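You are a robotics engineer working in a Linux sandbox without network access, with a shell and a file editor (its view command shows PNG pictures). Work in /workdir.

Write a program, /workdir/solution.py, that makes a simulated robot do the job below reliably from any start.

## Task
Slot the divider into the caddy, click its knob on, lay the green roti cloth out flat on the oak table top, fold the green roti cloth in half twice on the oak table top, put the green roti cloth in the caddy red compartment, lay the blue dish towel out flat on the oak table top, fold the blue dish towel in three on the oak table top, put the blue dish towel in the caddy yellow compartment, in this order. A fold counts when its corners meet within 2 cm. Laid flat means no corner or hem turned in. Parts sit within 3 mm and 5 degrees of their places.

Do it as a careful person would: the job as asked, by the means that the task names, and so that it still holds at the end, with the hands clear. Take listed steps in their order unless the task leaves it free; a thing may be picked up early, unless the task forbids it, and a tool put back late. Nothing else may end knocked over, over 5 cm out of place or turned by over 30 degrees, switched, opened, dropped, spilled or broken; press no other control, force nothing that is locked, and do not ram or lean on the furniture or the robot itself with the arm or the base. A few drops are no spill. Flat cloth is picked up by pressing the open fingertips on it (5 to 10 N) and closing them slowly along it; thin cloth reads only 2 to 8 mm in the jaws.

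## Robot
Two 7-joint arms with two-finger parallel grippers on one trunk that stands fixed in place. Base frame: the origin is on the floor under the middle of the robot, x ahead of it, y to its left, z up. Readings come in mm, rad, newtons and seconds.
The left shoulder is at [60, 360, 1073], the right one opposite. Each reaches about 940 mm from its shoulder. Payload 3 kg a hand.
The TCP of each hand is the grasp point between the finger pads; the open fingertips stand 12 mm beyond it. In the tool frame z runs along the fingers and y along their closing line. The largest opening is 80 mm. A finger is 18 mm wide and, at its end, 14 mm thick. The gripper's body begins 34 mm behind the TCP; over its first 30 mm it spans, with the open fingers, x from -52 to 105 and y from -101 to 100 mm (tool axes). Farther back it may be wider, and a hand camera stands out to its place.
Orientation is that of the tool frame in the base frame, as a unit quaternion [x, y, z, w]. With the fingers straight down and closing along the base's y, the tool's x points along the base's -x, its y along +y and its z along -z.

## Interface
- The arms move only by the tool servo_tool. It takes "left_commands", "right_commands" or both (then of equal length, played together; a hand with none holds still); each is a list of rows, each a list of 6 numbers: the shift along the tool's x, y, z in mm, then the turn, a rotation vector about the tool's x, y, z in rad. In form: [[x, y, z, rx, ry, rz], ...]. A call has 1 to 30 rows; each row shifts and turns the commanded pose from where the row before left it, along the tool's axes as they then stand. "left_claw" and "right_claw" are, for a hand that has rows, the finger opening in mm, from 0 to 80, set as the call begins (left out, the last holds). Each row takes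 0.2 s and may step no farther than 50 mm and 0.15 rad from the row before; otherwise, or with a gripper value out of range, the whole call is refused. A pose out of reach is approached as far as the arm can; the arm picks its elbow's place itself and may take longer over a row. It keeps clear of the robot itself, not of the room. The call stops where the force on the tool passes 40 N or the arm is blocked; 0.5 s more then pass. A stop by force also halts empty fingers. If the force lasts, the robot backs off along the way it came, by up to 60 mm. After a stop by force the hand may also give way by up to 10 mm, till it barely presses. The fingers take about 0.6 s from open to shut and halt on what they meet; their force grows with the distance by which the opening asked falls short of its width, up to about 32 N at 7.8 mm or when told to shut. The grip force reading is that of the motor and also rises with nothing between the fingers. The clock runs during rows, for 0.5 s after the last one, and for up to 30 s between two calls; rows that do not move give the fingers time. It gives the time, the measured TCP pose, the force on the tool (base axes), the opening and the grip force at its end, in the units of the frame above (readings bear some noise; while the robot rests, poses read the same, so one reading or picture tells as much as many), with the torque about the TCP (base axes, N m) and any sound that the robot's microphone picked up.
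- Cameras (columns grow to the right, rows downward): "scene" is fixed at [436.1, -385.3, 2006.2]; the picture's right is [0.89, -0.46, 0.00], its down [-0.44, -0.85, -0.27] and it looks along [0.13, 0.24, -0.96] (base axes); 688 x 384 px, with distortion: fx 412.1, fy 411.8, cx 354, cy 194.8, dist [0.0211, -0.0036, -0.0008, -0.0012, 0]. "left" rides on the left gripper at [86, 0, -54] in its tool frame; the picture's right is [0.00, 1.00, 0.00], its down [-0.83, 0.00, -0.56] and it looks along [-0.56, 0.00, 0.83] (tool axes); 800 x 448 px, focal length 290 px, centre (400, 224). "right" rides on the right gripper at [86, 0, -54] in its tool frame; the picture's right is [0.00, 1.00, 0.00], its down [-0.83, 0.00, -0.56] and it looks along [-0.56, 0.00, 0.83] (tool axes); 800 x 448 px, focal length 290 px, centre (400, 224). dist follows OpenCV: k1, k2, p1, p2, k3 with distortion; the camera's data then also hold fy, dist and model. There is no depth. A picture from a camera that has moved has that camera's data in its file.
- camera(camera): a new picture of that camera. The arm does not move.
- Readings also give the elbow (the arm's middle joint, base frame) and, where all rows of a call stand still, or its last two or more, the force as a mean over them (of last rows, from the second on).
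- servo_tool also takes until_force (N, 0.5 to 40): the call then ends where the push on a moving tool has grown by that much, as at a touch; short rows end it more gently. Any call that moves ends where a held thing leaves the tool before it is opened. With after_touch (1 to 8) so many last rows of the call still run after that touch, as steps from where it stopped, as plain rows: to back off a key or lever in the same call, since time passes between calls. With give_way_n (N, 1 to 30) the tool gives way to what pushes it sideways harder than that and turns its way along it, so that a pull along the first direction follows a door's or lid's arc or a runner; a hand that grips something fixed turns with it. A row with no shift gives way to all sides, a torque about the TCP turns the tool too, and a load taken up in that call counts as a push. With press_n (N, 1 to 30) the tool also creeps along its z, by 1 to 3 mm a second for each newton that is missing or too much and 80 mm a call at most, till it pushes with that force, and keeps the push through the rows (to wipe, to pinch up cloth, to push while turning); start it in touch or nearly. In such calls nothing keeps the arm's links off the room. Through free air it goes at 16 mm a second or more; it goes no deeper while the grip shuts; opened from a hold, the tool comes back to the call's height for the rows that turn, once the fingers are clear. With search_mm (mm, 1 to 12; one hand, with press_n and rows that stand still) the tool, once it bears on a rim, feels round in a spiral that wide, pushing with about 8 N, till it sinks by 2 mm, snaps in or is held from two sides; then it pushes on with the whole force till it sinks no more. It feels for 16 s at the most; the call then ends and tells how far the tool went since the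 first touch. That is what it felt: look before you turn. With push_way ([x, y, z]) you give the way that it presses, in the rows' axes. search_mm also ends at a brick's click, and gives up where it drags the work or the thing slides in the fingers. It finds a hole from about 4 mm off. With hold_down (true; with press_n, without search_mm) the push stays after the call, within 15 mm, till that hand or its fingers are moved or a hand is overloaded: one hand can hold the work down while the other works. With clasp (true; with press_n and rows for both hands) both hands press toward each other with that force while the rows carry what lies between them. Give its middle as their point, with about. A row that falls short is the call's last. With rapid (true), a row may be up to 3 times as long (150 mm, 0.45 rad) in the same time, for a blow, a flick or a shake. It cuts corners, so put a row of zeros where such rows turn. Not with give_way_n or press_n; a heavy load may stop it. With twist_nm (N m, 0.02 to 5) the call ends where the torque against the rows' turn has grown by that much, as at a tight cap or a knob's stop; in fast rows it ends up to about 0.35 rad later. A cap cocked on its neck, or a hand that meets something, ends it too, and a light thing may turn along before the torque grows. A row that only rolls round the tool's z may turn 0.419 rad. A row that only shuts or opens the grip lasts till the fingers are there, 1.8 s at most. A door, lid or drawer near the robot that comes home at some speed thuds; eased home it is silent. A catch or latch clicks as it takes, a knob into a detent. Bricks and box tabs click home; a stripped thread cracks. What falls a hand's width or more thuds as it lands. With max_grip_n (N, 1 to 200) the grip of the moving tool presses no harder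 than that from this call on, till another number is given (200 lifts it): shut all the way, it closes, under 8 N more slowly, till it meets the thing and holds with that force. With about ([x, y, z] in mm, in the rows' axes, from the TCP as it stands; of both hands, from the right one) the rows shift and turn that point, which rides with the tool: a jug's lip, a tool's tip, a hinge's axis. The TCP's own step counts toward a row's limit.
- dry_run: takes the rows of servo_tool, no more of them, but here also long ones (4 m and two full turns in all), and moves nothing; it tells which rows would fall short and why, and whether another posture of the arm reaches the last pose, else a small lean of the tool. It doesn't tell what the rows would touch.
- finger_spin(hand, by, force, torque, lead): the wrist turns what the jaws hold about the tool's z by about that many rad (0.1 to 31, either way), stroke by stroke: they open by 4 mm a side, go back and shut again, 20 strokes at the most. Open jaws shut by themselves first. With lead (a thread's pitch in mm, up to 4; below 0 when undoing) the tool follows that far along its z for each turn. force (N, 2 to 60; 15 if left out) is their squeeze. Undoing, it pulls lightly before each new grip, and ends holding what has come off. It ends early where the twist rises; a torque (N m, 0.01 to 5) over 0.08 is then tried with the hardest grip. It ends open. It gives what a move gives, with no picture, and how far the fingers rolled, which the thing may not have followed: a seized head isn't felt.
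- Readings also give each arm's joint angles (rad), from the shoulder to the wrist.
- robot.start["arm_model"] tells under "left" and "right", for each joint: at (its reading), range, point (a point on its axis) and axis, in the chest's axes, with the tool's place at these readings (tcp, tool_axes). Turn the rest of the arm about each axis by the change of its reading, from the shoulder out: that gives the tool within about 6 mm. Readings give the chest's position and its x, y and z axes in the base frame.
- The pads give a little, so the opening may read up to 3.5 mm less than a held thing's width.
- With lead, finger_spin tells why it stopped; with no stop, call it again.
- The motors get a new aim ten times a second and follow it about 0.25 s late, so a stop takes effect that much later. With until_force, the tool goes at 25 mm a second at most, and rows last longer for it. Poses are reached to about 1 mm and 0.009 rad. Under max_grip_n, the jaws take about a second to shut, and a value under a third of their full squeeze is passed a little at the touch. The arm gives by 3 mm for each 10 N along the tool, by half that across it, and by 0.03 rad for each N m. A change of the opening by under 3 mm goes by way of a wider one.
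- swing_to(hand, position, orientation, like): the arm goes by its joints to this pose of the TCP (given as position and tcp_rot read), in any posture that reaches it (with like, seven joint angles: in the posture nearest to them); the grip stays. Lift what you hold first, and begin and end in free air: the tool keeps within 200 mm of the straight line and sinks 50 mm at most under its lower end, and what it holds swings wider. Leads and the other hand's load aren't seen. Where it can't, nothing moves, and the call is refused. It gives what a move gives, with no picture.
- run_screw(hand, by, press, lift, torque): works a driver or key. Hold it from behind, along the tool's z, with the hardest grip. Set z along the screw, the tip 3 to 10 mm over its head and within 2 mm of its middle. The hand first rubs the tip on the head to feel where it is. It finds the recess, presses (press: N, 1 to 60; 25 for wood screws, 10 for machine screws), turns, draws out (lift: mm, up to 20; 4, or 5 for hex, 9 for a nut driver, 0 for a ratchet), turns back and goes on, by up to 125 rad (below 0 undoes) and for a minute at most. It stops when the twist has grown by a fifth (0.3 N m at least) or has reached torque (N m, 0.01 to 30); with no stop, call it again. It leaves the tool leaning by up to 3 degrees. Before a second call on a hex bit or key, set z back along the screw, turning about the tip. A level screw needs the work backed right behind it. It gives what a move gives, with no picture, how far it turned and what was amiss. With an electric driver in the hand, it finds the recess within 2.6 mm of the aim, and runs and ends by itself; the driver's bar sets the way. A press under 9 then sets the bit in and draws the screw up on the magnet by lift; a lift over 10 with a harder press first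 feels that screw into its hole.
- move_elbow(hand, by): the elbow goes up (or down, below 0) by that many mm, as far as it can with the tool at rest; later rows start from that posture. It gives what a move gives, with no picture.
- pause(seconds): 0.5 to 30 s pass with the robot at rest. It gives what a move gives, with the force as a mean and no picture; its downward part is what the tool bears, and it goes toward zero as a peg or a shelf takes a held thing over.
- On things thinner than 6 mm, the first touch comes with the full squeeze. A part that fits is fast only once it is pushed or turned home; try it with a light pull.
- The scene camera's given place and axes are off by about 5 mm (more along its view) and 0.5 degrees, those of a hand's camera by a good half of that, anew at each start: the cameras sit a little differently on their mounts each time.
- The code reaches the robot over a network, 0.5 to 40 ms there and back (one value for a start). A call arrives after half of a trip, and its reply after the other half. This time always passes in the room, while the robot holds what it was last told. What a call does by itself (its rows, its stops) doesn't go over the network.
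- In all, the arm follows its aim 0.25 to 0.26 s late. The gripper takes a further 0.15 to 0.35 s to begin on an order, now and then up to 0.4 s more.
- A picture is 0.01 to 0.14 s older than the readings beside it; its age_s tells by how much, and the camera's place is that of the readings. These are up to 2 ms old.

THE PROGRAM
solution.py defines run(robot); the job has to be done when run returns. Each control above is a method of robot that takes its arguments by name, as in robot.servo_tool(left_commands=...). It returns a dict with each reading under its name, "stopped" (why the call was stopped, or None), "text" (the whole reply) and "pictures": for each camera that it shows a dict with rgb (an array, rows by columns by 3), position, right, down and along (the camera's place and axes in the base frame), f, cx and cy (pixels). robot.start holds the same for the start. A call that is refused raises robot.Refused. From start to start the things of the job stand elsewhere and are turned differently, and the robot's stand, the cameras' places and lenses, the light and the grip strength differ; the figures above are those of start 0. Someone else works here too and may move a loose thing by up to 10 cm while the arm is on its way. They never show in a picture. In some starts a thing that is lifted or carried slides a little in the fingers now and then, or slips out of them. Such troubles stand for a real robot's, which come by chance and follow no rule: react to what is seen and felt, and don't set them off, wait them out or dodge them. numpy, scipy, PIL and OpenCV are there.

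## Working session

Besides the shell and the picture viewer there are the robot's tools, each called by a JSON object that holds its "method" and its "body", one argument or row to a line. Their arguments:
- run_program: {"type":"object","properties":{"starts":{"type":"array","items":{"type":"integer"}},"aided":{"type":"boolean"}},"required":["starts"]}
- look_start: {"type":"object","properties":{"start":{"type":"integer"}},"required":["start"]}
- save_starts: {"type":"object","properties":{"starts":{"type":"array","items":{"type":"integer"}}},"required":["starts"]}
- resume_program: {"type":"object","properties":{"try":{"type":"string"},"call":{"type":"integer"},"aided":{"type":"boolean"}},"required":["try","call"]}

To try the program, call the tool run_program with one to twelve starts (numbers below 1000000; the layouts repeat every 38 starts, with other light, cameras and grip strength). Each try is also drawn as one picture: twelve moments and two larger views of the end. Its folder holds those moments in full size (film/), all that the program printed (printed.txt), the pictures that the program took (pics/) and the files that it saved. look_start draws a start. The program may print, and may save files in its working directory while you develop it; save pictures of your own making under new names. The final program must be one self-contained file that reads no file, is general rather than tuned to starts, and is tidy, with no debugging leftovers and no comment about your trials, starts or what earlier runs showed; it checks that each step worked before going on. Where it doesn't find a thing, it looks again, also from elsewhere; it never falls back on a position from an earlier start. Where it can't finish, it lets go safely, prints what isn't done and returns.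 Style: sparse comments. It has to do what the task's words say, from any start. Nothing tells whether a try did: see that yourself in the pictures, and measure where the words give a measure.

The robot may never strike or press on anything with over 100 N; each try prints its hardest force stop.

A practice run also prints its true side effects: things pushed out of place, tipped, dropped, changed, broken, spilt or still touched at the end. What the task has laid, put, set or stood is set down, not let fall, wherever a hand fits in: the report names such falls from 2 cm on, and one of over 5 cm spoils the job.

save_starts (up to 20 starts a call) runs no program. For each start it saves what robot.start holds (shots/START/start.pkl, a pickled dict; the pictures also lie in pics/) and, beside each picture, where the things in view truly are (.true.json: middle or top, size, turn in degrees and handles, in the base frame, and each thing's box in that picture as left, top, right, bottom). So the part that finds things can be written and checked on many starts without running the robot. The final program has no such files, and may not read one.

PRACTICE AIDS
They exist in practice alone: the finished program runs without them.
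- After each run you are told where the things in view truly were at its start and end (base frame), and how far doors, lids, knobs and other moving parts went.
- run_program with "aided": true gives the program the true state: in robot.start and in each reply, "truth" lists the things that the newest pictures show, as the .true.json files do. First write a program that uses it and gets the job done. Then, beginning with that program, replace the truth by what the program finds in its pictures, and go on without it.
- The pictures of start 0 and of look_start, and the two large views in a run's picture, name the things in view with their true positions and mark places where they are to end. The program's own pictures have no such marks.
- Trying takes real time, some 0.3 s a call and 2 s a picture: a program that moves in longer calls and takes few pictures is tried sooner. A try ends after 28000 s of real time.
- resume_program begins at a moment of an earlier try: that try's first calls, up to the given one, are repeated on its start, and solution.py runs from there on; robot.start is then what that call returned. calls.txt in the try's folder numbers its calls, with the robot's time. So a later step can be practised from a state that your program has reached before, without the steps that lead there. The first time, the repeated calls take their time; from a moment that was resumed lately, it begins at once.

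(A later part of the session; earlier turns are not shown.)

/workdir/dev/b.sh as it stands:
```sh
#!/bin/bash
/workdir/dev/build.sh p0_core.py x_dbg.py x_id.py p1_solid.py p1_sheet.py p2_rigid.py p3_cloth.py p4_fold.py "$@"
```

```bash
cd /workdir; cat dev/p0_core.py; cat dev/p1_sheet.py; cat dev/x_dbg.py dev/x_id.py
```

```text
import itertools
import math
from functools import partial

import cv2
import numpy as np
from scipy import ndimage, optimize
from scipy.spatial.transform import Rotation as Rot

HANDS = ('left', 'right')
OTHER = {'left': 'right', 'right': 'left'}
SIDE = {'left': 1, 'right': -1}
UP = np.array([0.0, 0.0, 1.0])
DOWN = np.diag([-1.0, 1.0, -1.0])
CAMERA_AT = np.array([86.0, 0.0, -54.0])
TIP = 12.0
TOP = 730.0
STRETCH = 708.0


class Trouble(Exception):
    pass


def vec(*a):
    return np.array(a, float)


def at(p, z):
    return vec(p[0], p[1], z)


def norm(v):
    return float(np.linalg.norm(v))


def unit(v):
    return np.asarray(v, float) / (norm(v) + 1e-12)


def heading(v):
    return math.atan2(v[1], v[0])


def way(a):
    return vec(math.cos(a), math.sin(a))


def perp(v):
    return vec(-v[1], v[0])


def wrap(a, period=2 * math.pi):
    return (a + period / 2) % period - period / 2


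def turn(axis, angle):
    return Rot.from_rotvec(unit(axis) * angle).as_matrix()


def tool(yaw=0.0, lean=0.0, toward=None):
    """Fingers down, camera looking toward yaw; the fingers then lean to that heading or to `toward`."""
    t = yaw if toward is None else toward
    return turn(vec(math.sin(t), -math.cos(t), 0), lean) @ turn(UP, yaw) @ DOWN


def yaw_of(R):
    M = R @ DOWN
    return math.atan2(M[1, 0] - M[0, 1], M[0, 0] + M[1, 1])


def disc(r):
    return cv2.getStructuringElement(cv2.MORPH_ELLIPSE, (2 * int(r) + 1,) * 2)


def morph(mask, op, r):
    return cv2.morphologyEx(mask.astype(np.uint8), op, disc(r)) > 0


def blur(img, sigma):
    return cv2.GaussianBlur(img.astype(np.float32), (0, 0), sigma)


class View:
    """A hand camera's picture, with the camera's pose corrected by its mount error."""

    def __init__(self, pic, tcp, width, mount):
        self.rgb = pic['rgb']
        self.f, self.centre = pic['f'], vec(pic['cx'], pic['cy']) - 0.5
        self.told = np.array(pic['position'], float), np.array([pic['right'], pic['down'], pic['along']], float).T
        self.tcp, self.width = tcp, width
        self.remount(mount)

    def remount(self, mount):
        p, A = self.told
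        self.origin, self.axes = p + A @ mount[:3], A @ Rot.from_rotvec(mount[3:6]).as_matrix()

    def project(self, P):
        c = (np.asarray(P, float) - self.origin) @ self.axes
        return np.where(c[..., 2:] > 5, self.centre + self.f * c[..., :2] / np.maximum(c[..., 2:], 5), -1e4)

    def ray(self, uv):
        q = (np.asarray(uv, float) - self.centre) / self.f
        return np.concatenate([q, np.ones_like(q[..., :1])], -1) @ self.axes.T

    def hit(self, uv, z):
        d = self.ray(uv)
        return self.origin + d * (z - self.origin[2]) / np.minimum(d[..., 2:], -1e-3)

    def clear(self, uv):
        """Pixels inside the picture that the fingers do not cover."""
        h, w = self.rgb.shape[:2]
        u, v = uv[..., 0], uv[..., 1]
        side = np.abs(u - self.centre[0])
        free = (v < 290) | (side < 1.35 * self.width - 18) | (side > 1.5 * self.width + 62 + 0.9 * (v - 290))
        return free & (u > 1) & (u < w - 2) & (v > 1) & (v < h - 2)

    def plan(self, lo, hi, z, cell=1.0):
        """The picture laid on the level z: columns run along x from lo, rows along y."""
        X, Y = np.meshgrid(np.arange(lo[0], hi[0], cell), np.arange(lo[1], hi[1], cell))
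        uv = self.project(np.dstack([X, Y, np.full_like(X, z)])).astype(np.float32)
        return cv2.remap(self.rgb, uv, None, cv2.INTER_LINEAR), self.clear(uv)


class Arms:
    def __init__(self, robot):
        self.robot = robot
        self.read = robot.start
        self.aim = {h: self.pose(h) for h in HANDS}
        self.mount = {h: np.zeros(6) for h in HANDS}
        chest = np.array(robot.start['chest position'], float)
        self.shoulder = {h: chest + robot.start['arm_model'][h]['point'][0] for h in HANDS}

    def pose(self, h):
        return np.array(self.read[h + '_position'], float), Rot.from_quat(self.read[h + '_tcp_rot']).as_matrix()

    def width(self, h):
        return self.read[h + '_width']

    def force(self, h):
        return np.array(self.read.get(h + '_mean force', self.read[h + '_ft_force']), float)

    def wrist(self, h, p, R):
        back = p - 207 * R[:, 2]
        out = back - self.shoulder[h]
        return back - 88 * unit(out - R[:, 2] * (out @ R[:, 2]))

    def spare(self, h, p, R):
        """How much reach is left at this pose."""
        d = norm(self.wrist(h, p, R) - self.shoulder[h])
        return min(STRETCH - d, d - 235)

    def roll(self, h, p, R):
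        """The last joint's turn away from the middle of its range."""
        return wrap(yaw_of(R) - heading(p - self.shoulder[h]) + SIDE[h] * 0.785)

    def radius(self, h, p):
        return norm(p[:2] - self.shoulder[h][:2])

    def line(self, h, a, b, step=48.0, rows=1):
        (p, R), (q, S) = a, b
        swing = wrap(heading(q - self.shoulder[h]) - heading(p - self.shoulder[h]))
        spin = self.roll(h, q, S) - self.roll(h, p, R) + swing
        leans = [Rot.from_matrix(M @ (turn(UP, yaw_of(M)) @ DOWN).T).as_rotvec() for M in (R, S)]
        n = max(rows, math.ceil(max(norm(q - p) / step, math.hypot(spin, norm(leans[1] - leans[0])) / 0.135)))
        return [(p + (q - p) * t, Rot.from_rotvec(leans[0] * (1 - t) + leans[1] * t).as_matrix()
                 @ turn(UP, yaw_of(R) + spin * t) @ DOWN) for t in np.arange(1, n + 1) / n]

    def route(self, stops, step=48.0):
        """Row-by-row poses through stops, each a dict of hand: pose; the hands keep pace."""
        now = {h: self.aim[h] for stop in stops for h in stop}
        paths = {h: [] for h in now}
        for stop in filter(None, stops):
            goal = {**now, **stop}
            n = max(len(self.line(h, now[h], goal[h], step)) for h in now)
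            for h in now:
                paths[h] += self.line(h, now[h], goal[h], step, n)
            now = goal
        return paths

    def rows(self, h, path):
        out = []
        for (p, R), (q, S) in zip([self.aim[h]] + path, path):
            out.append([float(v) for v in np.r_[R.T @ (q - p), Rot.from_matrix(R.T @ S).as_rotvec()]])
        return out

    def play(self, paths, claw=None, **options):
        """Run the paths; True if they were run to their end."""
        for k in range(0, len(next(iter(paths.values()))), 30):
            args = dict(options)
            for h, path in paths.items():
                args[h + '_commands'] = self.rows(h, path[k:k + 30])
                opening = claw.get(h) if isinstance(claw, dict) else claw
                if opening is not None and k == 0:
                    args[h + '_claw'] = float(opening)
            self.read = self.robot.servo_tool(**args)
            done = not self.read['stopped'] and 'out of reach' not in self.read['text']
            for h, path in paths.items():
                exact = done and 'press_n' not in options
                p, R = path[k:k + 30][-1]
                q, S = self.pose(h)
                self.aim[h] = (p if exact else q), (R if exact or Rot.from_matrix(R.T @ S).magnitude() < 0.025 else S)
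            if not done:
                say(self, 'ended')  #dbg
                return False
        return True

    def move(self, *stops, step=48.0, **options):
        if not self.play(self.route(stops, step), **options):
            raise Trouble(self.read['stopped'] or 'a pose was out of reach')

    def feel(self, stop, newtons, step=10.0):
        """Move toward stop until something pushes back; True if it did."""
        return not self.play(self.route([stop], step), until_force=newtons) and bool(self.read['stopped'])

    def corrected(self, h, pose):
        """The pose to ask for so that the hand, with its present error, gets to this one."""
        (p, R), (q, S) = self.aim[h], self.pose(h)
        return pose[0] + p - q, R @ S.T @ pose[1]

    def steer(self, h, pose, newtons):
        return self.feel({h: self.corrected(h, pose)}, newtons, 5.0)

    def can(self, *stops):
        paths = self.route(stops, 120.0)
        every = -(-len(next(iter(paths.values()))) // 30)
        args = {h + '_commands': self.rows(h, path[::-every][::-1]) for h, path in paths.items()}
        text = self.robot.dry_run(**args)['text']
        if 'fall short' in text: log('dry', text[:300])  #dbg
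        return 'fall short' not in text

    def rise(self, height=125):
        return {h: (at(p, max(TOP + height, p[2])), R) for h, (p, R) in self.aim.items()}

    def shifted(self, hands, by):
        return {h: (self.aim[h][0] + by, self.aim[h][1]) for h in hands}

    def hold(self, hands, rows=1, **options):
        return self.play({h: [self.aim[h]] * rows for h in hands}, **options)

    def stretched(self, h, p, R, most=0.35):
        """The pose, leaning outward as far as the reach calls for."""
        axis = np.cross(p - self.shoulder[h], UP)
        for lean in np.arange(0, most + 0.01, 0.025):
            S = turn(axis, lean) @ R
            if self.spare(h, p, S) > 6:
                break
        return p, S

    def nearer(self, h, p, R):
        """The pose, drawn toward the middle of the hand's reach as far as need be."""
        home = self.shoulder[h] + vec(500, 0, 0)
        while self.spare(h, p, R) < 12 and norm((home - p)[:2]) > 20:
            p = p + at(10 * unit((home - p)[:2]), 0)
        return p, R

    def untwist(self, h, p, R):
        """Swing to a pose in the plain elbow-up posture."""
        like = [-SIDE[h] * heading(p - self.shoulder[h]), 0.1, 0.0, 2.1, 0.0, 0.95, SIDE[h] * self.roll(h, p, R) - 0.785]
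        try:
            self.read = self.robot.swing_to(hand=h, position=p.tolist(), orientation=Rot.from_matrix(R).as_quat().tolist(), like=like)
            self.aim[h] = self.pose(h)
        except self.robot.Refused:
            print('REFUSED', end=' ')  #dbg
            self.play(self.route([{h: (p, R)}]))
        say(self, 'untwist')  #dbg

    def relax(self):
        """Undo a twist that has crept into an upper arm."""
        for h in HANDS:
            if abs(self.read[h + '_joint angles'][2]) > 1.1:
                print('relax', end=' ')  #dbg
                self.untwist(h, *self.aim[h])

    def look(self, h):
        reply = self.robot.camera(camera=h)
        self.truth = reply.get('truth')  #dbg
        view = View(reply['pictures'][h], self.pose(h), self.width(h), self.mount[h])
        keep(view, h)  #dbg
        return view


class Corner:
    """A tip of a cloth's outline; `square` tells how much it looks like a corner of the weave."""

    def __init__(self, sheet, k):
        n = len(sheet.rim)
        sides = [(k + d * np.arange(8, 30)) % n for d in (-1, 1)]
        self.k, self.point = k, sheet.rim[k]
        self.ways = [d * unit(sheet.along[s].mean(0)) for d, s in zip((-1, 1), sides)]
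        angle = math.acos(np.clip(-self.ways[0] @ self.ways[1], -1, 1))
        skew = np.mean([sheet.skew[s].mean() for s in sides])
        blunt = max(0.0, angle - sheet.bend[k])
        self.square = math.exp(-((angle - math.pi / 2) / 0.45) ** 2 - (skew / 0.28) ** 2 - (blunt / 0.4) ** 2)
        self.inward = unit(sheet.rim[(k + 20) % n] + sheet.rim[k - 20] - 2 * self.point)


class Sheet:
    """The outline of a cloth on the table, counterclockwise in steps of 1 mm, with its hems and corners."""

    def __init__(self, view, colour, lo, hi, z, fence=None):
        self.lo, self.colour = np.array(lo, float), colour
        self.img, seen = view.plan(lo, hi, z)
        warm, red, _ = against_oak(self.img, seen)
        dyes = {'green': (red < -0.42) & (warm - red > -0.12), 'blue': (warm < -0.85) & (warm - red < -0.35)}
        dyes = {k: morph(m & seen, cv2.MORPH_OPEN, 1) for k, m in dyes.items()}
        gap = {k: ndimage.distance_transform_edt(~m) if m.any() else np.full(m.shape, 999.0) for k, m in dyes.items()}
        mask = seen & (warm < -0.2) & (gap[colour] < 24) & (gap[colour] <= np.minimum(*gap.values()))
        if fence is not None:
            mask &= cv2.fillConvexPoly(np.zeros(mask.shape, np.uint8), np.int32(fence - self.lo), 1) > 0
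        mask = ndimage.binary_fill_holes(morph(morph(mask, cv2.MORPH_CLOSE, 2), cv2.MORPH_OPEN, 2))
        labels, n = ndimage.label(mask)
        self.mask = labels == 1 + np.argmax(np.bincount(labels.ravel())[1:]) if n else mask
        self.area = int(self.mask.sum())
        if self.area < 1500:
            self.area = 0
            return
        self.whole = not (morph(self.mask, cv2.MORPH_DILATE, 3) & ~seen).any()
        self.middle = self.lo + ndimage.center_of_mass(self.mask)[::-1]
        self.ink = blur(red if colour == 'green' else warm, 1.0)
        self.trace()
        peak = np.abs(self.bend) >= ndimage.maximum_filter1d(np.abs(self.bend), 25, mode='wrap')
        self.kinks = np.flatnonzero(peak & (np.abs(self.bend) > 0.62))
        self.corners = [Corner(self, k) for k in self.kinks if self.bend[k] > 0.85]
        self.hems = self.find_hems()

    def sample(self, img, points):
        return ndimage.map_coordinates(img, np.moveaxis((points - self.lo)[..., ::-1], -1, 0), order=1)

    def trace(self):
        c = max(cv2.findContours(self.mask.astype(np.uint8), cv2.RETR_EXTERNAL, cv2.CHAIN_APPROX_NONE)[0], key=len)[::-1, 0]
        c = ndimage.gaussian_filter1d(c.astype(float), 1.5, axis=0, mode='wrap')
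        c = np.vstack([c, c[:1]])
        s = np.r_[0, np.cumsum(np.linalg.norm(np.diff(c, axis=0), axis=1))]
        c = self.rim = self.lo + np.stack([np.interp(np.arange(0, s[-1]), s, c[:, k]) for k in (0, 1)], 1)
        back, ahead = c - np.roll(c, 14, 0), np.roll(c, -14, 0) - c
        self.bend = wrap(np.arctan2(ahead[:, 1], ahead[:, 0]) - np.arctan2(back[:, 1], back[:, 0]))
        t = np.roll(c, -6, 0) - np.roll(c, 6, 0)
        self.along = t / (np.linalg.norm(t, axis=1, keepdims=True) + 1e-9)
        self.inward = np.stack([-self.along[:, 1], self.along[:, 0]], 1)
        g = cv2.Sobel(self.ink, cv2.CV_32F, 1, 0) + 1j * cv2.Sobel(self.ink, cv2.CV_32F, 0, 1)
        weave = np.abs(g) ** 2 * morph(self.mask, cv2.MORPH_ERODE, 5) * np.exp(4j * np.angle(g))
        re, im = (self.sample(blur(a, 8 if self.colour == 'green' else 12), c + 8 * self.inward) for a in (weave.real, weave.imag))
        self.skew = np.abs(wrap(np.arctan2(im, re) / 4 - np.arctan2(t[:, 1], t[:, 0]), math.pi / 2))
        stripes = g ** 2 * morph(self.mask, cv2.MORPH_ERODE, 5)
        re, im = (self.sample(blur(a, 14), c + 14 * self.inward) for a in (stripes.real, stripes.imag))
        self.lengthwise = np.cos(np.arctan2(im, re) - 2 * np.arctan2(t[:, 1], t[:, 0])) < 0

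    def find_hems(self):
        """Stretches of the outline that run with the weave, as first index and length."""
        n = len(self.rim)
        good = ndimage.median_filter(self.skew, 25, mode='wrap') < 0.24
        for c in self.corners:
            for d in (-1, 1):
                if good[(c.k + 14 * d) % n]:
                    good[(c.k + d * np.arange(15)) % n] = True
        good[self.kinks] = False
        first = int(np.argmin(good))
        labels, _ = ndimage.label(np.roll(good, -first))
        return [((s.start + first - 1) % n, s.stop - s.start + 1) for s, in ndimage.find_objects(labels) if s.stop - s.start > 50]

    def square_at(self, k):
        return max([c.square for c in self.corners if abs(wrap(c.k - k, len(self.rim))) < 8], default=0.0)

    def box(self):
        """The four corners of the least rectangle round the outline, counterclockwise from the near right one."""
        b = cv2.boxPoints(cv2.minAreaRect((self.rim - self.lo).astype(np.float32))) + self.lo
        b = np.array(sorted(b, key=lambda p: heading(p - b.mean(0))))
        return np.roll(b, -np.argmax([unit(d) @ way(-0.2) for d in np.roll(b, -1, 0) - b]), 0)

    def quad(self):
        """Corners where the outline's four sides would meet, and by how much each side falls in at most."""
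        b = self.box()
        marks = [int(np.argmin(np.linalg.norm(self.rim - p, axis=1))) for p in b]
        sides = [self.rim[(i + np.arange((j - i) % len(self.rim) + 1)) % len(self.rim)] for i, j in zip(marks, np.roll(marks, -1))]
        if min(map(len, sides)) < 30:
            return b, np.full(4, 99.0)
        lines = [cv2.fitLine(np.float32(side[8:-8]), cv2.DIST_L1, 0, 0.01, 0.01).ravel() for side in sides]
        normals = [perp(l[:2]) * np.sign(perp(l[:2]) @ (self.middle - l[2:])) for l in lines]
        if min(abs(perp(normals[k - 1]) @ normals[k]) for k in range(4)) < 0.5:
            return b, np.full(4, 99.0)
        q = np.array([np.linalg.solve([normals[k - 1], normals[k]], [normals[k - 1] @ lines[k - 1][2:], normals[k] @ lines[k][2:]]) for k in range(4)])
        return q, np.array([((side - l[2:]) @ n).max() for side, l, n in zip(sides, lines, normals)])

    def stagger(self, corner):
        """How far apart the tips of several plies show round this corner of the outline."""
        hull, tips = np.sort(cv2.convexHull(np.float32(self.rim), returnPoints=False).ravel()), []
        for i, j in zip(hull, np.roll(hull, -1)):
            part = np.roll(self.rim, -i, 0)[:(j - i) % len(self.rim) + 1]
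            ends = part[[0, -1]]
            if np.linalg.norm(ends - corner, axis=1).max() < 55 and ((part - ends[0]) @ perp(unit(ends[1] - ends[0]))).max() > 3:
                tips += list(ends)
        return max([norm(a - b) for a in tips for b in tips], default=0.0)


import time, pickle  #dbg
LOG = open('log.txt', 'w')  #dbg
COUNT = [0]  #dbg
def log(*a):  #dbg
    print(*[np.round(x, 1).tolist() if isinstance(x, (np.ndarray, float)) else x for x in a], file=LOG, flush=True)  #dbg
def say(arms, tag):  #dbg
    r = arms.read  #dbg
    log(tag, 't', r['clock'], [l for l in r['text'].split('\n') if not l.startswith(('left_', 'right_', 'chest', 'clock')) and 'joints allow' not in l], *[(h[0], r[h + '_position'], r[h + '_ft_force'], r[h + '_width'], np.array(r[h + '_joint angles'])) for h in HANDS])  #dbg
def snap(arms, h, tag):  #dbg
    COUNT[0] += 1  #dbg
    cv2.imwrite('c%03d_%s.png' % (COUNT[0], tag), arms.robot.camera(camera=h)['pictures'][h]['rgb'][:, :, ::-1])  #dbg
def draw(s, tag, marks=(), view=None):  #dbg
    COUNT[0] += 1  #dbg
    im = np.ascontiguousarray(np.clip(s.img[:, :, ::-1] * (190.0 / np.percentile(s.img[s.img[..., 0] > 0][:, 0], 70)), 0, 255).astype(np.uint8))  #dbg
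    pt = lambda p: tuple(int(round(v)) for v in p[:2] - s.lo)  #dbg
    for k0, m in s.hems:  #dbg
        cv2.polylines(im, [np.int32((s.rim - s.lo - 3 * s.inward)[(k0 + np.arange(m)) % len(s.rim)])], False, (0, 255, 255), 1)  #dbg
    for c in s.corners:  #dbg
        cv2.circle(im, pt(c.point), int(2 + 8 * c.square), (0, 0, 255), 1)  #dbg
    for p in marks:  #dbg
        cv2.circle(im, pt(p), 4, (255, 0, 255), -1)  #dbg
    cv2.imwrite('s%03d_%s.png' % (COUNT[0], tag), np.ascontiguousarray(im.transpose(1, 0, 2)[::-1, ::-1]))  #dbg
    if getattr(s, 'dump', None):  #dbg
        pickle.dump(s.dump, open('v%03d.pkl' % COUNT[0], 'wb'))  #dbg
def dump(a, h, tag):  #dbg
    COUNT[0] += 1  #dbg
    v = a.look(h)  #dbg
    cv2.imwrite('c%03d_%s.png' % (COUNT[0], tag), v.rgb[:, :, ::-1])  #dbg
    pickle.dump({k: x for k, x in v.__dict__.items() if k != 'rgb'}, open('c%03d_%s.pkl' % (COUNT[0], tag), 'wb'))  #dbg
LOOKS = [0]  #dbg
def keep(view, h):  #dbg
    LOOKS[0] += 1  #dbg
    log('look', LOOKS[0], h)  #dbg
    pickle.dump({k: x for k, x in view.__dict__.items() if k != 'rgb'}, open('k%03d_%s.pkl' % (LOOKS[0], h), 'wb'))  #dbg
def truth(a, tag, pose):  #dbg
    for t in getattr(a, 'truth', None) or []:  #dbg
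        if t['name'] in ('caddy divider', 'divider knob', 'linen caddy', 'divider holder'): log('   true', tag, t['name'], t['centre'], t['yaw'], t['tilt'], t['foot_top_z'])  #dbg
    if pose: log('   mine', tag, pose[0], yaw_of(pose[1] @ DOWN) * 57.3)  #dbg
def wide_spy(F, tag):  #dbg
    a = F.arms  #dbg
    for h in HANDS:  #dbg
        v = a.look(h); COUNT[0] += 1; p, R = a.pose(h)  #dbg
        X, Y = np.meshgrid(np.arange(-140, 140, 0.5), np.arange(40, -60, -0.5))  #dbg
        P = at(p, TOP + 2) + X[..., None] * unit(at(R[:, 1], 0)) + Y[..., None] * unit(at(R[:, 0], 0))  #dbg
        im = cv2.remap(v.rgb, v.project(P).astype(np.float32), None, cv2.INTER_LINEAR)[:, :, ::-1]  #dbg
        im = np.clip(im * (210 / np.percentile(im, 98)), 0, 255).astype(np.uint8)  #dbg
        for x in range(-130, 131, 10): cv2.line(im, (int((x + 140) * 2), 15), (int((x + 140) * 2), 25 if x % 50 else 40), (0, 0, 255), 1)  #dbg
        cv2.imwrite('w%03d_%s_%s.png' % (COUNT[0], tag, h[0]), im)  #dbg
def closeups(F, q, tag, outs=None):  #dbg
    a = F.arms  #dbg
    if not CLOSE or tag in ('in', 'half'): return  #dbg
    ks = [np.argmin(q @ sum(outs))] if tag == 'quarter' else [0, 3] if 0 else []  #dbg
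    for k in ks:  #dbg
        d = unit(unit(q[(k + 1) % 4] - q[k]) + unit(q[k - 1] - q[k]))  #dbg
        pose = a.stretched('left', over(q[k] + 5 * d, 26), tool(heading(d)))  #dbg
        up = {'left': (pose[0] + 70 * UP, pose[1])}  #dbg
        if abs(a.roll('left', *pose)) < 2.7 and a.can(up, {'left': pose}):  #dbg
            a.move(a.rise(90), up, {'left': pose}, claw=80)  #dbg
            COUNT[0] += 1; v = a.look('left')  #dbg
            im = np.ascontiguousarray(v.rgb[:, :, ::-1]); im = np.clip(im * (210 / np.percentile(im, 98)), 0, 255).astype(np.uint8)  #dbg
            ring = np.int32(v.project(np.array([at(q[k] + 20 * way(t), TOP + 2) for t in np.arange(0, 6.28, 0.15)])))  #dbg
            for u in ring: cv2.circle(im, tuple(map(int, u)), 0, (0, 0, 255), 1)  #dbg
            cv2.imwrite('c%03d_%s.png' % (COUNT[0], tag), im[::-1, ::-1])  #dbg
CLOSE = True  #dbg
def spy(F, tag, hands=HANDS):  #dbg
    for h in hands:  #dbg
        COUNT[0] += 1; im = F.arms.look(h).rgb[::-1, ::-1, ::-1]  #dbg
        cv2.imwrite('p%03d_%s_%s.png' % (COUNT[0], tag, h[0]), np.clip(im * (210 / np.percentile(im, 98)), 0, 255).astype(np.uint8))  #dbg
def watch(F, h, down):  #dbg
    a = F.arms  #dbg
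    for part in (down[:2], down[2:4], down[4:]):  #dbg
        a.move(*[{h: pose} for pose in part], step=22)  #dbg
        COUNT[0] += 1; im = a.look(h).rgb[::-1, ::-1, ::-1]  #dbg
        cv2.imwrite('q%03d_stow.png' % COUNT[0], np.clip(im * (210 / np.percentile(im, 98)), 0, 255).astype(np.uint8))  #dbg
def peep(a, h):  #dbg
    COUNT[0] += 1; im = a.look(h).rgb[::-1, ::-1, ::-1]  #dbg
    cv2.imwrite('q%03d_stow.png' % COUNT[0], np.clip(im * (210 / np.percentile(im, 98)), 0, 255).astype(np.uint8))  #dbg
def jaws(F, hands):  #dbg
    for h in hands:  #dbg
        COUNT[0] += 1; im = F.arms.look(h).rgb[::-1, ::-1, ::-1]  #dbg
        cv2.imwrite('j%03d_jaws_%s.png' % (COUNT[0], h[0]), np.clip(im * (210 / np.percentile(im, 98)), 0, 255).astype(np.uint8)[:280, 290:510])  #dbg

_L = [[632, 234, 447, -739], [479, 260, 546, -227], [661, 210, 606, -345], [568, 182, 643, -244], [474, 237, 655, -244], [602, 311, 600, -262], [525, 254, 522, -256], [501, 351, 641, -168], [526, 280, 485, -203], [524, 336, 526, -116], [592, 278, 389, -621], [502, 198, 339, -674], [580, 278, 387, -623], [502, 211, 474, -262], [539, 314, 388, -622], [440, 282, 668, -172], [570, 238, 594, -223], [622, 308, 649, -188], [483, 367, 566, -134], [617, 233, 614, -296], [502, 232, 366, -647], [559, 191, 610, -287], [648, 251, 575, -196], [653, 241, 504, -180], [502, 311, 577, -207], [479, 344, 584, -160], [606, 243, 512, -191], [489, 232, 515, -252], [592, 238, 340, -672], [599, 322, 571, -213], [628, 247, 477, -218], [479, 275, 628, -260], [598, 202, 341, -672], [520, 392, 606, -133], [507, 355, 405, -599], [525, 289, 541, -158], [533, 218, 364, -650], [472, 211, 636, -270]]


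def start_id(robot):
    s = robot.start
    return int(np.argmin(np.abs(np.array(_L) - (s["left_position"][:2] + s["right_position"][:2])).sum(1)))
```

```bash
cd /workdir; cat dev/t_mock3.py; cat dev/t_pk.py; cat dev/t_flat.py
```

```text
exec(open('/workdir/dev/t_opt.py').read().split("if __name__")[0])
class FS:
    area=1
    def __init__(s,q): s.q=q
    def quad(s): return s.q,np.zeros(4)
_s=M.servo_tool
def st(s,**kw):
    r=_s(s,**kw)
    for h in m.HANDS: r[h+'_ft_force']=[0,0,9]
    return r
M.servo_tool=st
for sid in (0,29,26,3,4,5):
  for col,meth in (('green','quarter'),('blue','')):
    G=setup('start%d'%sid,col); a=G.arms; m.CLOSE=False; m.draw=lambda *x:None; m.wide_spy=m.spy=m.jaws=lambda *x:None
    W,L=m.SIZE[col]; f=G.place(L,max(W,257))
    box=lambda c,u,l,w: np.array([c+x*l/2*u+y*w/2*m.perp(u) for x,y in((-1,-1),(1,-1),(1,1),(-1,1))])
    q=box(f.centre,f.u,L,W)
    seq=[lambda:box(G.last,m.way(0.2),290,145),lambda:box(G.last,m.way(0),145,145)] if col=='green' else [lambda:box(f.point(127,0),f.u,127,253)]
    G.survey=lambda h=0: FS(seq.pop(0)())
    G.free_corner=lambda h,hem,out,side,depth=0,half=145:(hem+half*side,0)
    import io,contextlib
    try:
      with contextlib.redirect_stdout(io.StringIO()):
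        st_=''
        q=getattr(G,meth)(G.halve(q)) if meth else G.fold(q); G.stow(q)
      print(sid,col,meth,G.table.round(),'ok',st_,getattr(G,'spine',np.zeros(2)).round(1),end=' | ')
    except m.Trouble as e: print(sid,col,meth,G.table.round(),e,end=' | ')
  print()
exec(open('/workdir/dev/t_opt.py').read().split("if __name__")[0])
import re
def packets(d,col):
    n=0; cad=None; lines=open(d+'/log.txt').read().split('\n')
    for i,l in enumerate(lines):
        if l.startswith('caddy ') : x=re.findall(r'-?[0-9.]+',l); cad=(np.array(x[:3],float),m.turn(m.UP,float(x[3])/573)); table=cad[0][:2]+[150,328]
        if l.startswith('look') and cad is not None:
            n=int(l.split()[1]); v=view(d,n); h=v.origin[2]-730
            if v.axes[2,2]>-0.9 or not 250<h<400 or v.width<70: continue
            fence=None; z=732; c=v.hit(np.array([400,200]),732)[:2]
            if lines[i+1].startswith('refit'):
                x=re.findall(r'-?[0-9.]+',lines[i+1]); C=(np.array(x[:3],float)/10,m.turn(m.UP,float(x[3])/573))
                fence=np.array([(C[0]+C[1]@m.vec(x*145,y,0))[:2] for x,y in zip((-1,1,1,-1),np.repeat(m.BAY[col]+m.vec(2,-2),2))]); z=739.5
            try: s=m.Sheet(v,col,np.maximum(table-m.TABLE+10,c-300),np.minimum(table+m.TABLE-10,c+300),z,fence)
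            except m.Trouble: continue
            if s.area and 0.85<s.area/np.prod(m.PACKET[col])<1.35 and (fence is not None or c[1]>table[1]-80) and s.quad()[1].max()<45: yield n,v,s,z,fence is not None
col=sys.argv[1]; ims=[]
for r in sys.argv[2:]:
  for d in sorted(glob.glob(f'/workdir/runs/{r}*')):
    for n,v,s,z,inside in packets(d,col):
        q,dents=s.quad(); sp=[]; tips=[]
        for k in range(4):
            out=m.heading(-m.unit(q[k-1]-q[k])-m.unit(q[k-3]-q[k])); t=[s.rim[np.argmax(s.rim@m.way(out+e))] for e in (-0.42,0.42)]; tips+=t; sp.append(m.norm(t[0]-t[1]))
        g=np.linalg.norm(s.rim[:,None]-q,axis=2).min(0)
        H=np.ptp(s.rim,axis=0).max()/2+14; lo=(s.rim.min(0)+s.rim.max(0))/2-H; S=330 if col=='green' else 495; cell=2*H/S
        im=np.ascontiguousarray(v.plan(lo,lo+2*H+1,z,cell)[0][:S,:S,::-1]); im=np.clip(im*(215/np.percentile(im,97)),0,255).astype(np.uint8)
        for p in tips: cv2.circle(im,tuple(int(x) for x in (p-lo)/cell),2,(255,0,255),-1)
        im=np.ascontiguousarray(im.transpose(1,0,2)[::-1,::-1])
        cv2.line(im,(5,6),(5+int(20/cell),6),(0,255,255),2)
        cv2.putText(im,'%s/%d d%d g%d sp%s %s'%(d.split('start')[1],n,dents.max(),g.max(),','.join('%d'%x for x in sp),' '.join('%d'%x for x in m.sides_of(q))),(2,S-4),0,0.4,(0,255,255),1); ims.append(im)
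N=6 if col=='green' else 4
ims+=[ims[0]*0]*(-len(ims)%N)
cv2.imwrite('/workdir/view/a.png',np.vstack([np.hstack(ims[k:k+N]) for k in range(0,len(ims),N)]))
exec(open('/workdir/dev/t_opt.py').read().split("if __name__")[0])
_s=M.servo_tool
def st(s,**kw):
    r=_s(s,**kw)
    for h in m.HANDS: r[h+'_ft_force']=[0,0,9]
    return r
M.servo_tool=st
m.draw=m.wide_spy=m.spy=m.jaws=lambda *x:None
for name,col in (('043_start196','green'),('040_start161','blue')):
    d='/workdir/runs/'+name; G=setup('start0',col)
    ss=[sheet(G,view(d,n),col) for n in surveys(d,col)]
    if col=='green': ss=[ss[i] for i in (0,1,2,5,7,9,11,2,5,7,9,11,11)]
    G.survey=lambda h=0: ss.pop(0) if len(ss)>1 else ss[0]
    try: G.flatten(col=='blue',True)
    except m.Trouble as e: print(e)
    print()
b=G.bench; a=b.arms; b.holder=(m.vec(750,-200,760),m.turn(m.UP,1.57))
for k in ((861,70),(800,120),(762,2)):
    pose=(m.at(k,742.5),np.eye(3))
    g=b.knob_grip('left',pose); print(k,a.spare('left',*g),g[1][:,2].round(2),a.roll('left',*g))
    b.take=lambda h,s,p:(p,g)
    mv=a.move; a.move=lambda *s,**k:(print([x['left'][0].round() for x in s]),mv(*s,**k))
    b.fetch_knob(pose); a.move=mv
```

```bash
cd /workdir; dev/b.sh p5_main.py; sed -i 's/    def quad(s): return s.q,np.zeros(4)/    def quad(s): return s.q,np.zeros(4)\n    def stagger(s,c): return 0/' dev/t_mock3.py; cat dev/t_opt.py | head -60; time python dev/t_mock3.py 2>&1 | tail -12; time python dev/t_flat.py 2>&1 | tail -12
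```

```text
1733 ../solution.py
exec(open('/workdir/dev/t_mock.py').read().split('for sid in')[0])
import cv2, lk
def view(d,n):
    f=glob.glob(d+'/k%03d_*.pkl'%n)[0]; v=m.View.__new__(m.View); v.__dict__.update(pickle.load(open(f,'rb'))); v.rgb=cv2.imread(lk.pics(d)[n-1])[:,:,::-1].copy(); return v
def surveys(d,col):
    n=0
    for l in open(d+'/log.txt'):
        if l.startswith('look'): n=int(l.split()[1])
        if l.startswith('survey '+col): yield n
def setup(d,col):
    sid=int(d.split('start')[1])%38
    r=M(sid,[]); a=m.Arms(r); b=m.Bench(a); T={t['name']:t for t in r.start['truth']}
    c=np.array(T['linen caddy']['centre']); b.caddy=(m.at(c,m.TOP),np.eye(3)); b.table=c[:2]+[150,328]; b.holder=None
    return (m.Roti if col=="green" else m.Towel)(b)
def sheet(G,v,col):
    xy=v.hit(np.array([400,150]),732)[:2]
    return m.Sheet(v,col,np.maximum(G.table-m.TABLE+10,xy-450),np.minimum(G.table+m.TABLE-10,xy+450),732)
if __name__=='__main__':
  col=sys.argv[1]; ims=[]
  for name in sys.argv[2:]:
    d='/workdir/runs/'+name; G=setup(d,col)
    for n in surveys(d,col):
        s=sheet(G,view(d,n),col)
        if s.area>0.85*np.prod(m.SIZE[col]): continue
        o=sorted(G.options(s,14),key=lambda o:-o[0])
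        im=np.ascontiguousarray(np.clip(s.img[:,:,::-1]*1.2,0,255).astype(np.uint8)); pt=lambda p:tuple(int(x) for x in p-s.lo)
        for k0,mm in s.hems: cv2.polylines(im,[np.int32((s.rim-s.lo-3*s.inward)[(k0+np.arange(mm))%len(s.rim)])],False,(0,255,255),2)
        for c in s.corners: cv2.circle(im,pt(c.point),int(4+12*c.square),(0,0,255),2)
        if o:
            for p,R in o[0][1].values(): cv2.circle(im,pt(p),9,(255,0,255),-1)
        im=cv2.getRectSubPix(cv2.copyMakeBorder(im,300,300,300,300,0),(500,500),tuple(s.middle-s.lo+300))
        im=cv2.resize(np.ascontiguousarray(im.transpose(1,0,2)[::-1,::-1]),(215,215),interpolation=cv2.INTER_AREA)
        cv2.putText(im,'%s %d '%(name[-3:],n)+('%s %d'%(o[0][4],o[0][0]) if o else '-'),(3,210),0,0.45,(0,255,255),1); ims.append(im)
  ims+=[ims[0]*0]*(-len(ims)%9)
  cv2.imwrite('/workdir/view/a.png',np.vstack([np.hstack(ims[k:k+9]) for k in range(0,len(ims),9)]))
0 green quarter [680. -50.] ok  [0. 0.] | 0 blue  [680. -50.] ok  [0. 0.] | 
29 green quarter [780.   0.] ok  [0. 0.] | 29 blue  [780.   0.] ok  [0. 0.] | 
26 green quarter [580. -50.] ok  [0. 0.] | 26 blue  [580. -50.] ok  [0. 0.] | 
3 green quarter [730. -50.] ok  [0. 0.] | 3 blue  [730. -50.] ok  [0. 0.] | 
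4 green quarter [630.   0.] ok  [0. 0.] | 4 blue  [630.   0.] ok  [0. 0.] | 
5 green quarter [630.   0.] ok  [0. 0.] | 5 blue  [630.   0.] ok  [0. 0.] | 
| 27 next | 58 hem | 79 d31 g34 s15 hemX | 79 d27 g33 s18 BRUSH | 80 d24 g25 s12 hemX | 81 d27 g32 s6 BRUSH | 79 d27 g36 s14 hemX | 79 d31 g34 s15 hemX | 79 d27 g33 s18 BRUSH | 80 d24 g25 s12 hemX | 81 d27 g32 s6 BRUSH | 79 d27 g36 s14 hemX | 79 d27 g36 s14 hemX | 79 d27 g36 s14 hemX | 79 d27 g36 s14 onel | 79 d27 g36 s14 hemX 
| 12 onel | 50 hem | 74 hem | 90 d18 g21 s44 hem | 74 hem | 99 d11 g14 s-3 hemX | 98 d4 g5 s-1 hem | 95 d7 g9 s14 hem | 95 d5 g4 s17 next | 84 d14 g12 s50 hem | 96 d5 g5 s25 hem | 96 d5 g5 s25 hem | 96 d5 g5 s25 hem | 96 d5 g5 s25 onel | 96 d5 g5 s25 hem | 96 d5 g5 s25 hem 
(861, 70) 3.876803485379355 [ 0.41 -0.15 -0.9 ] 0.7850000000003474
[array([687.,  24., 865.]), array([687.,  24., 772.])]
(800, 120) 8.746368147650628 [ 0.  0. -1.] 0.7850000000003137
[array([689.,  34., 865.]), array([689.,  34., 772.])]
(762, 2) 8.115174094038366 [ 0.04 -0.02 -1.  ] 0.7850000000004718
[array([668.,  35., 865.]), array([668.,  35., 772.])]
real	0m10.177s
user	0m10.186s
sys	0m0.165s

real	0m18.912s
user	0m18.334s
sys	0m0.848s
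```

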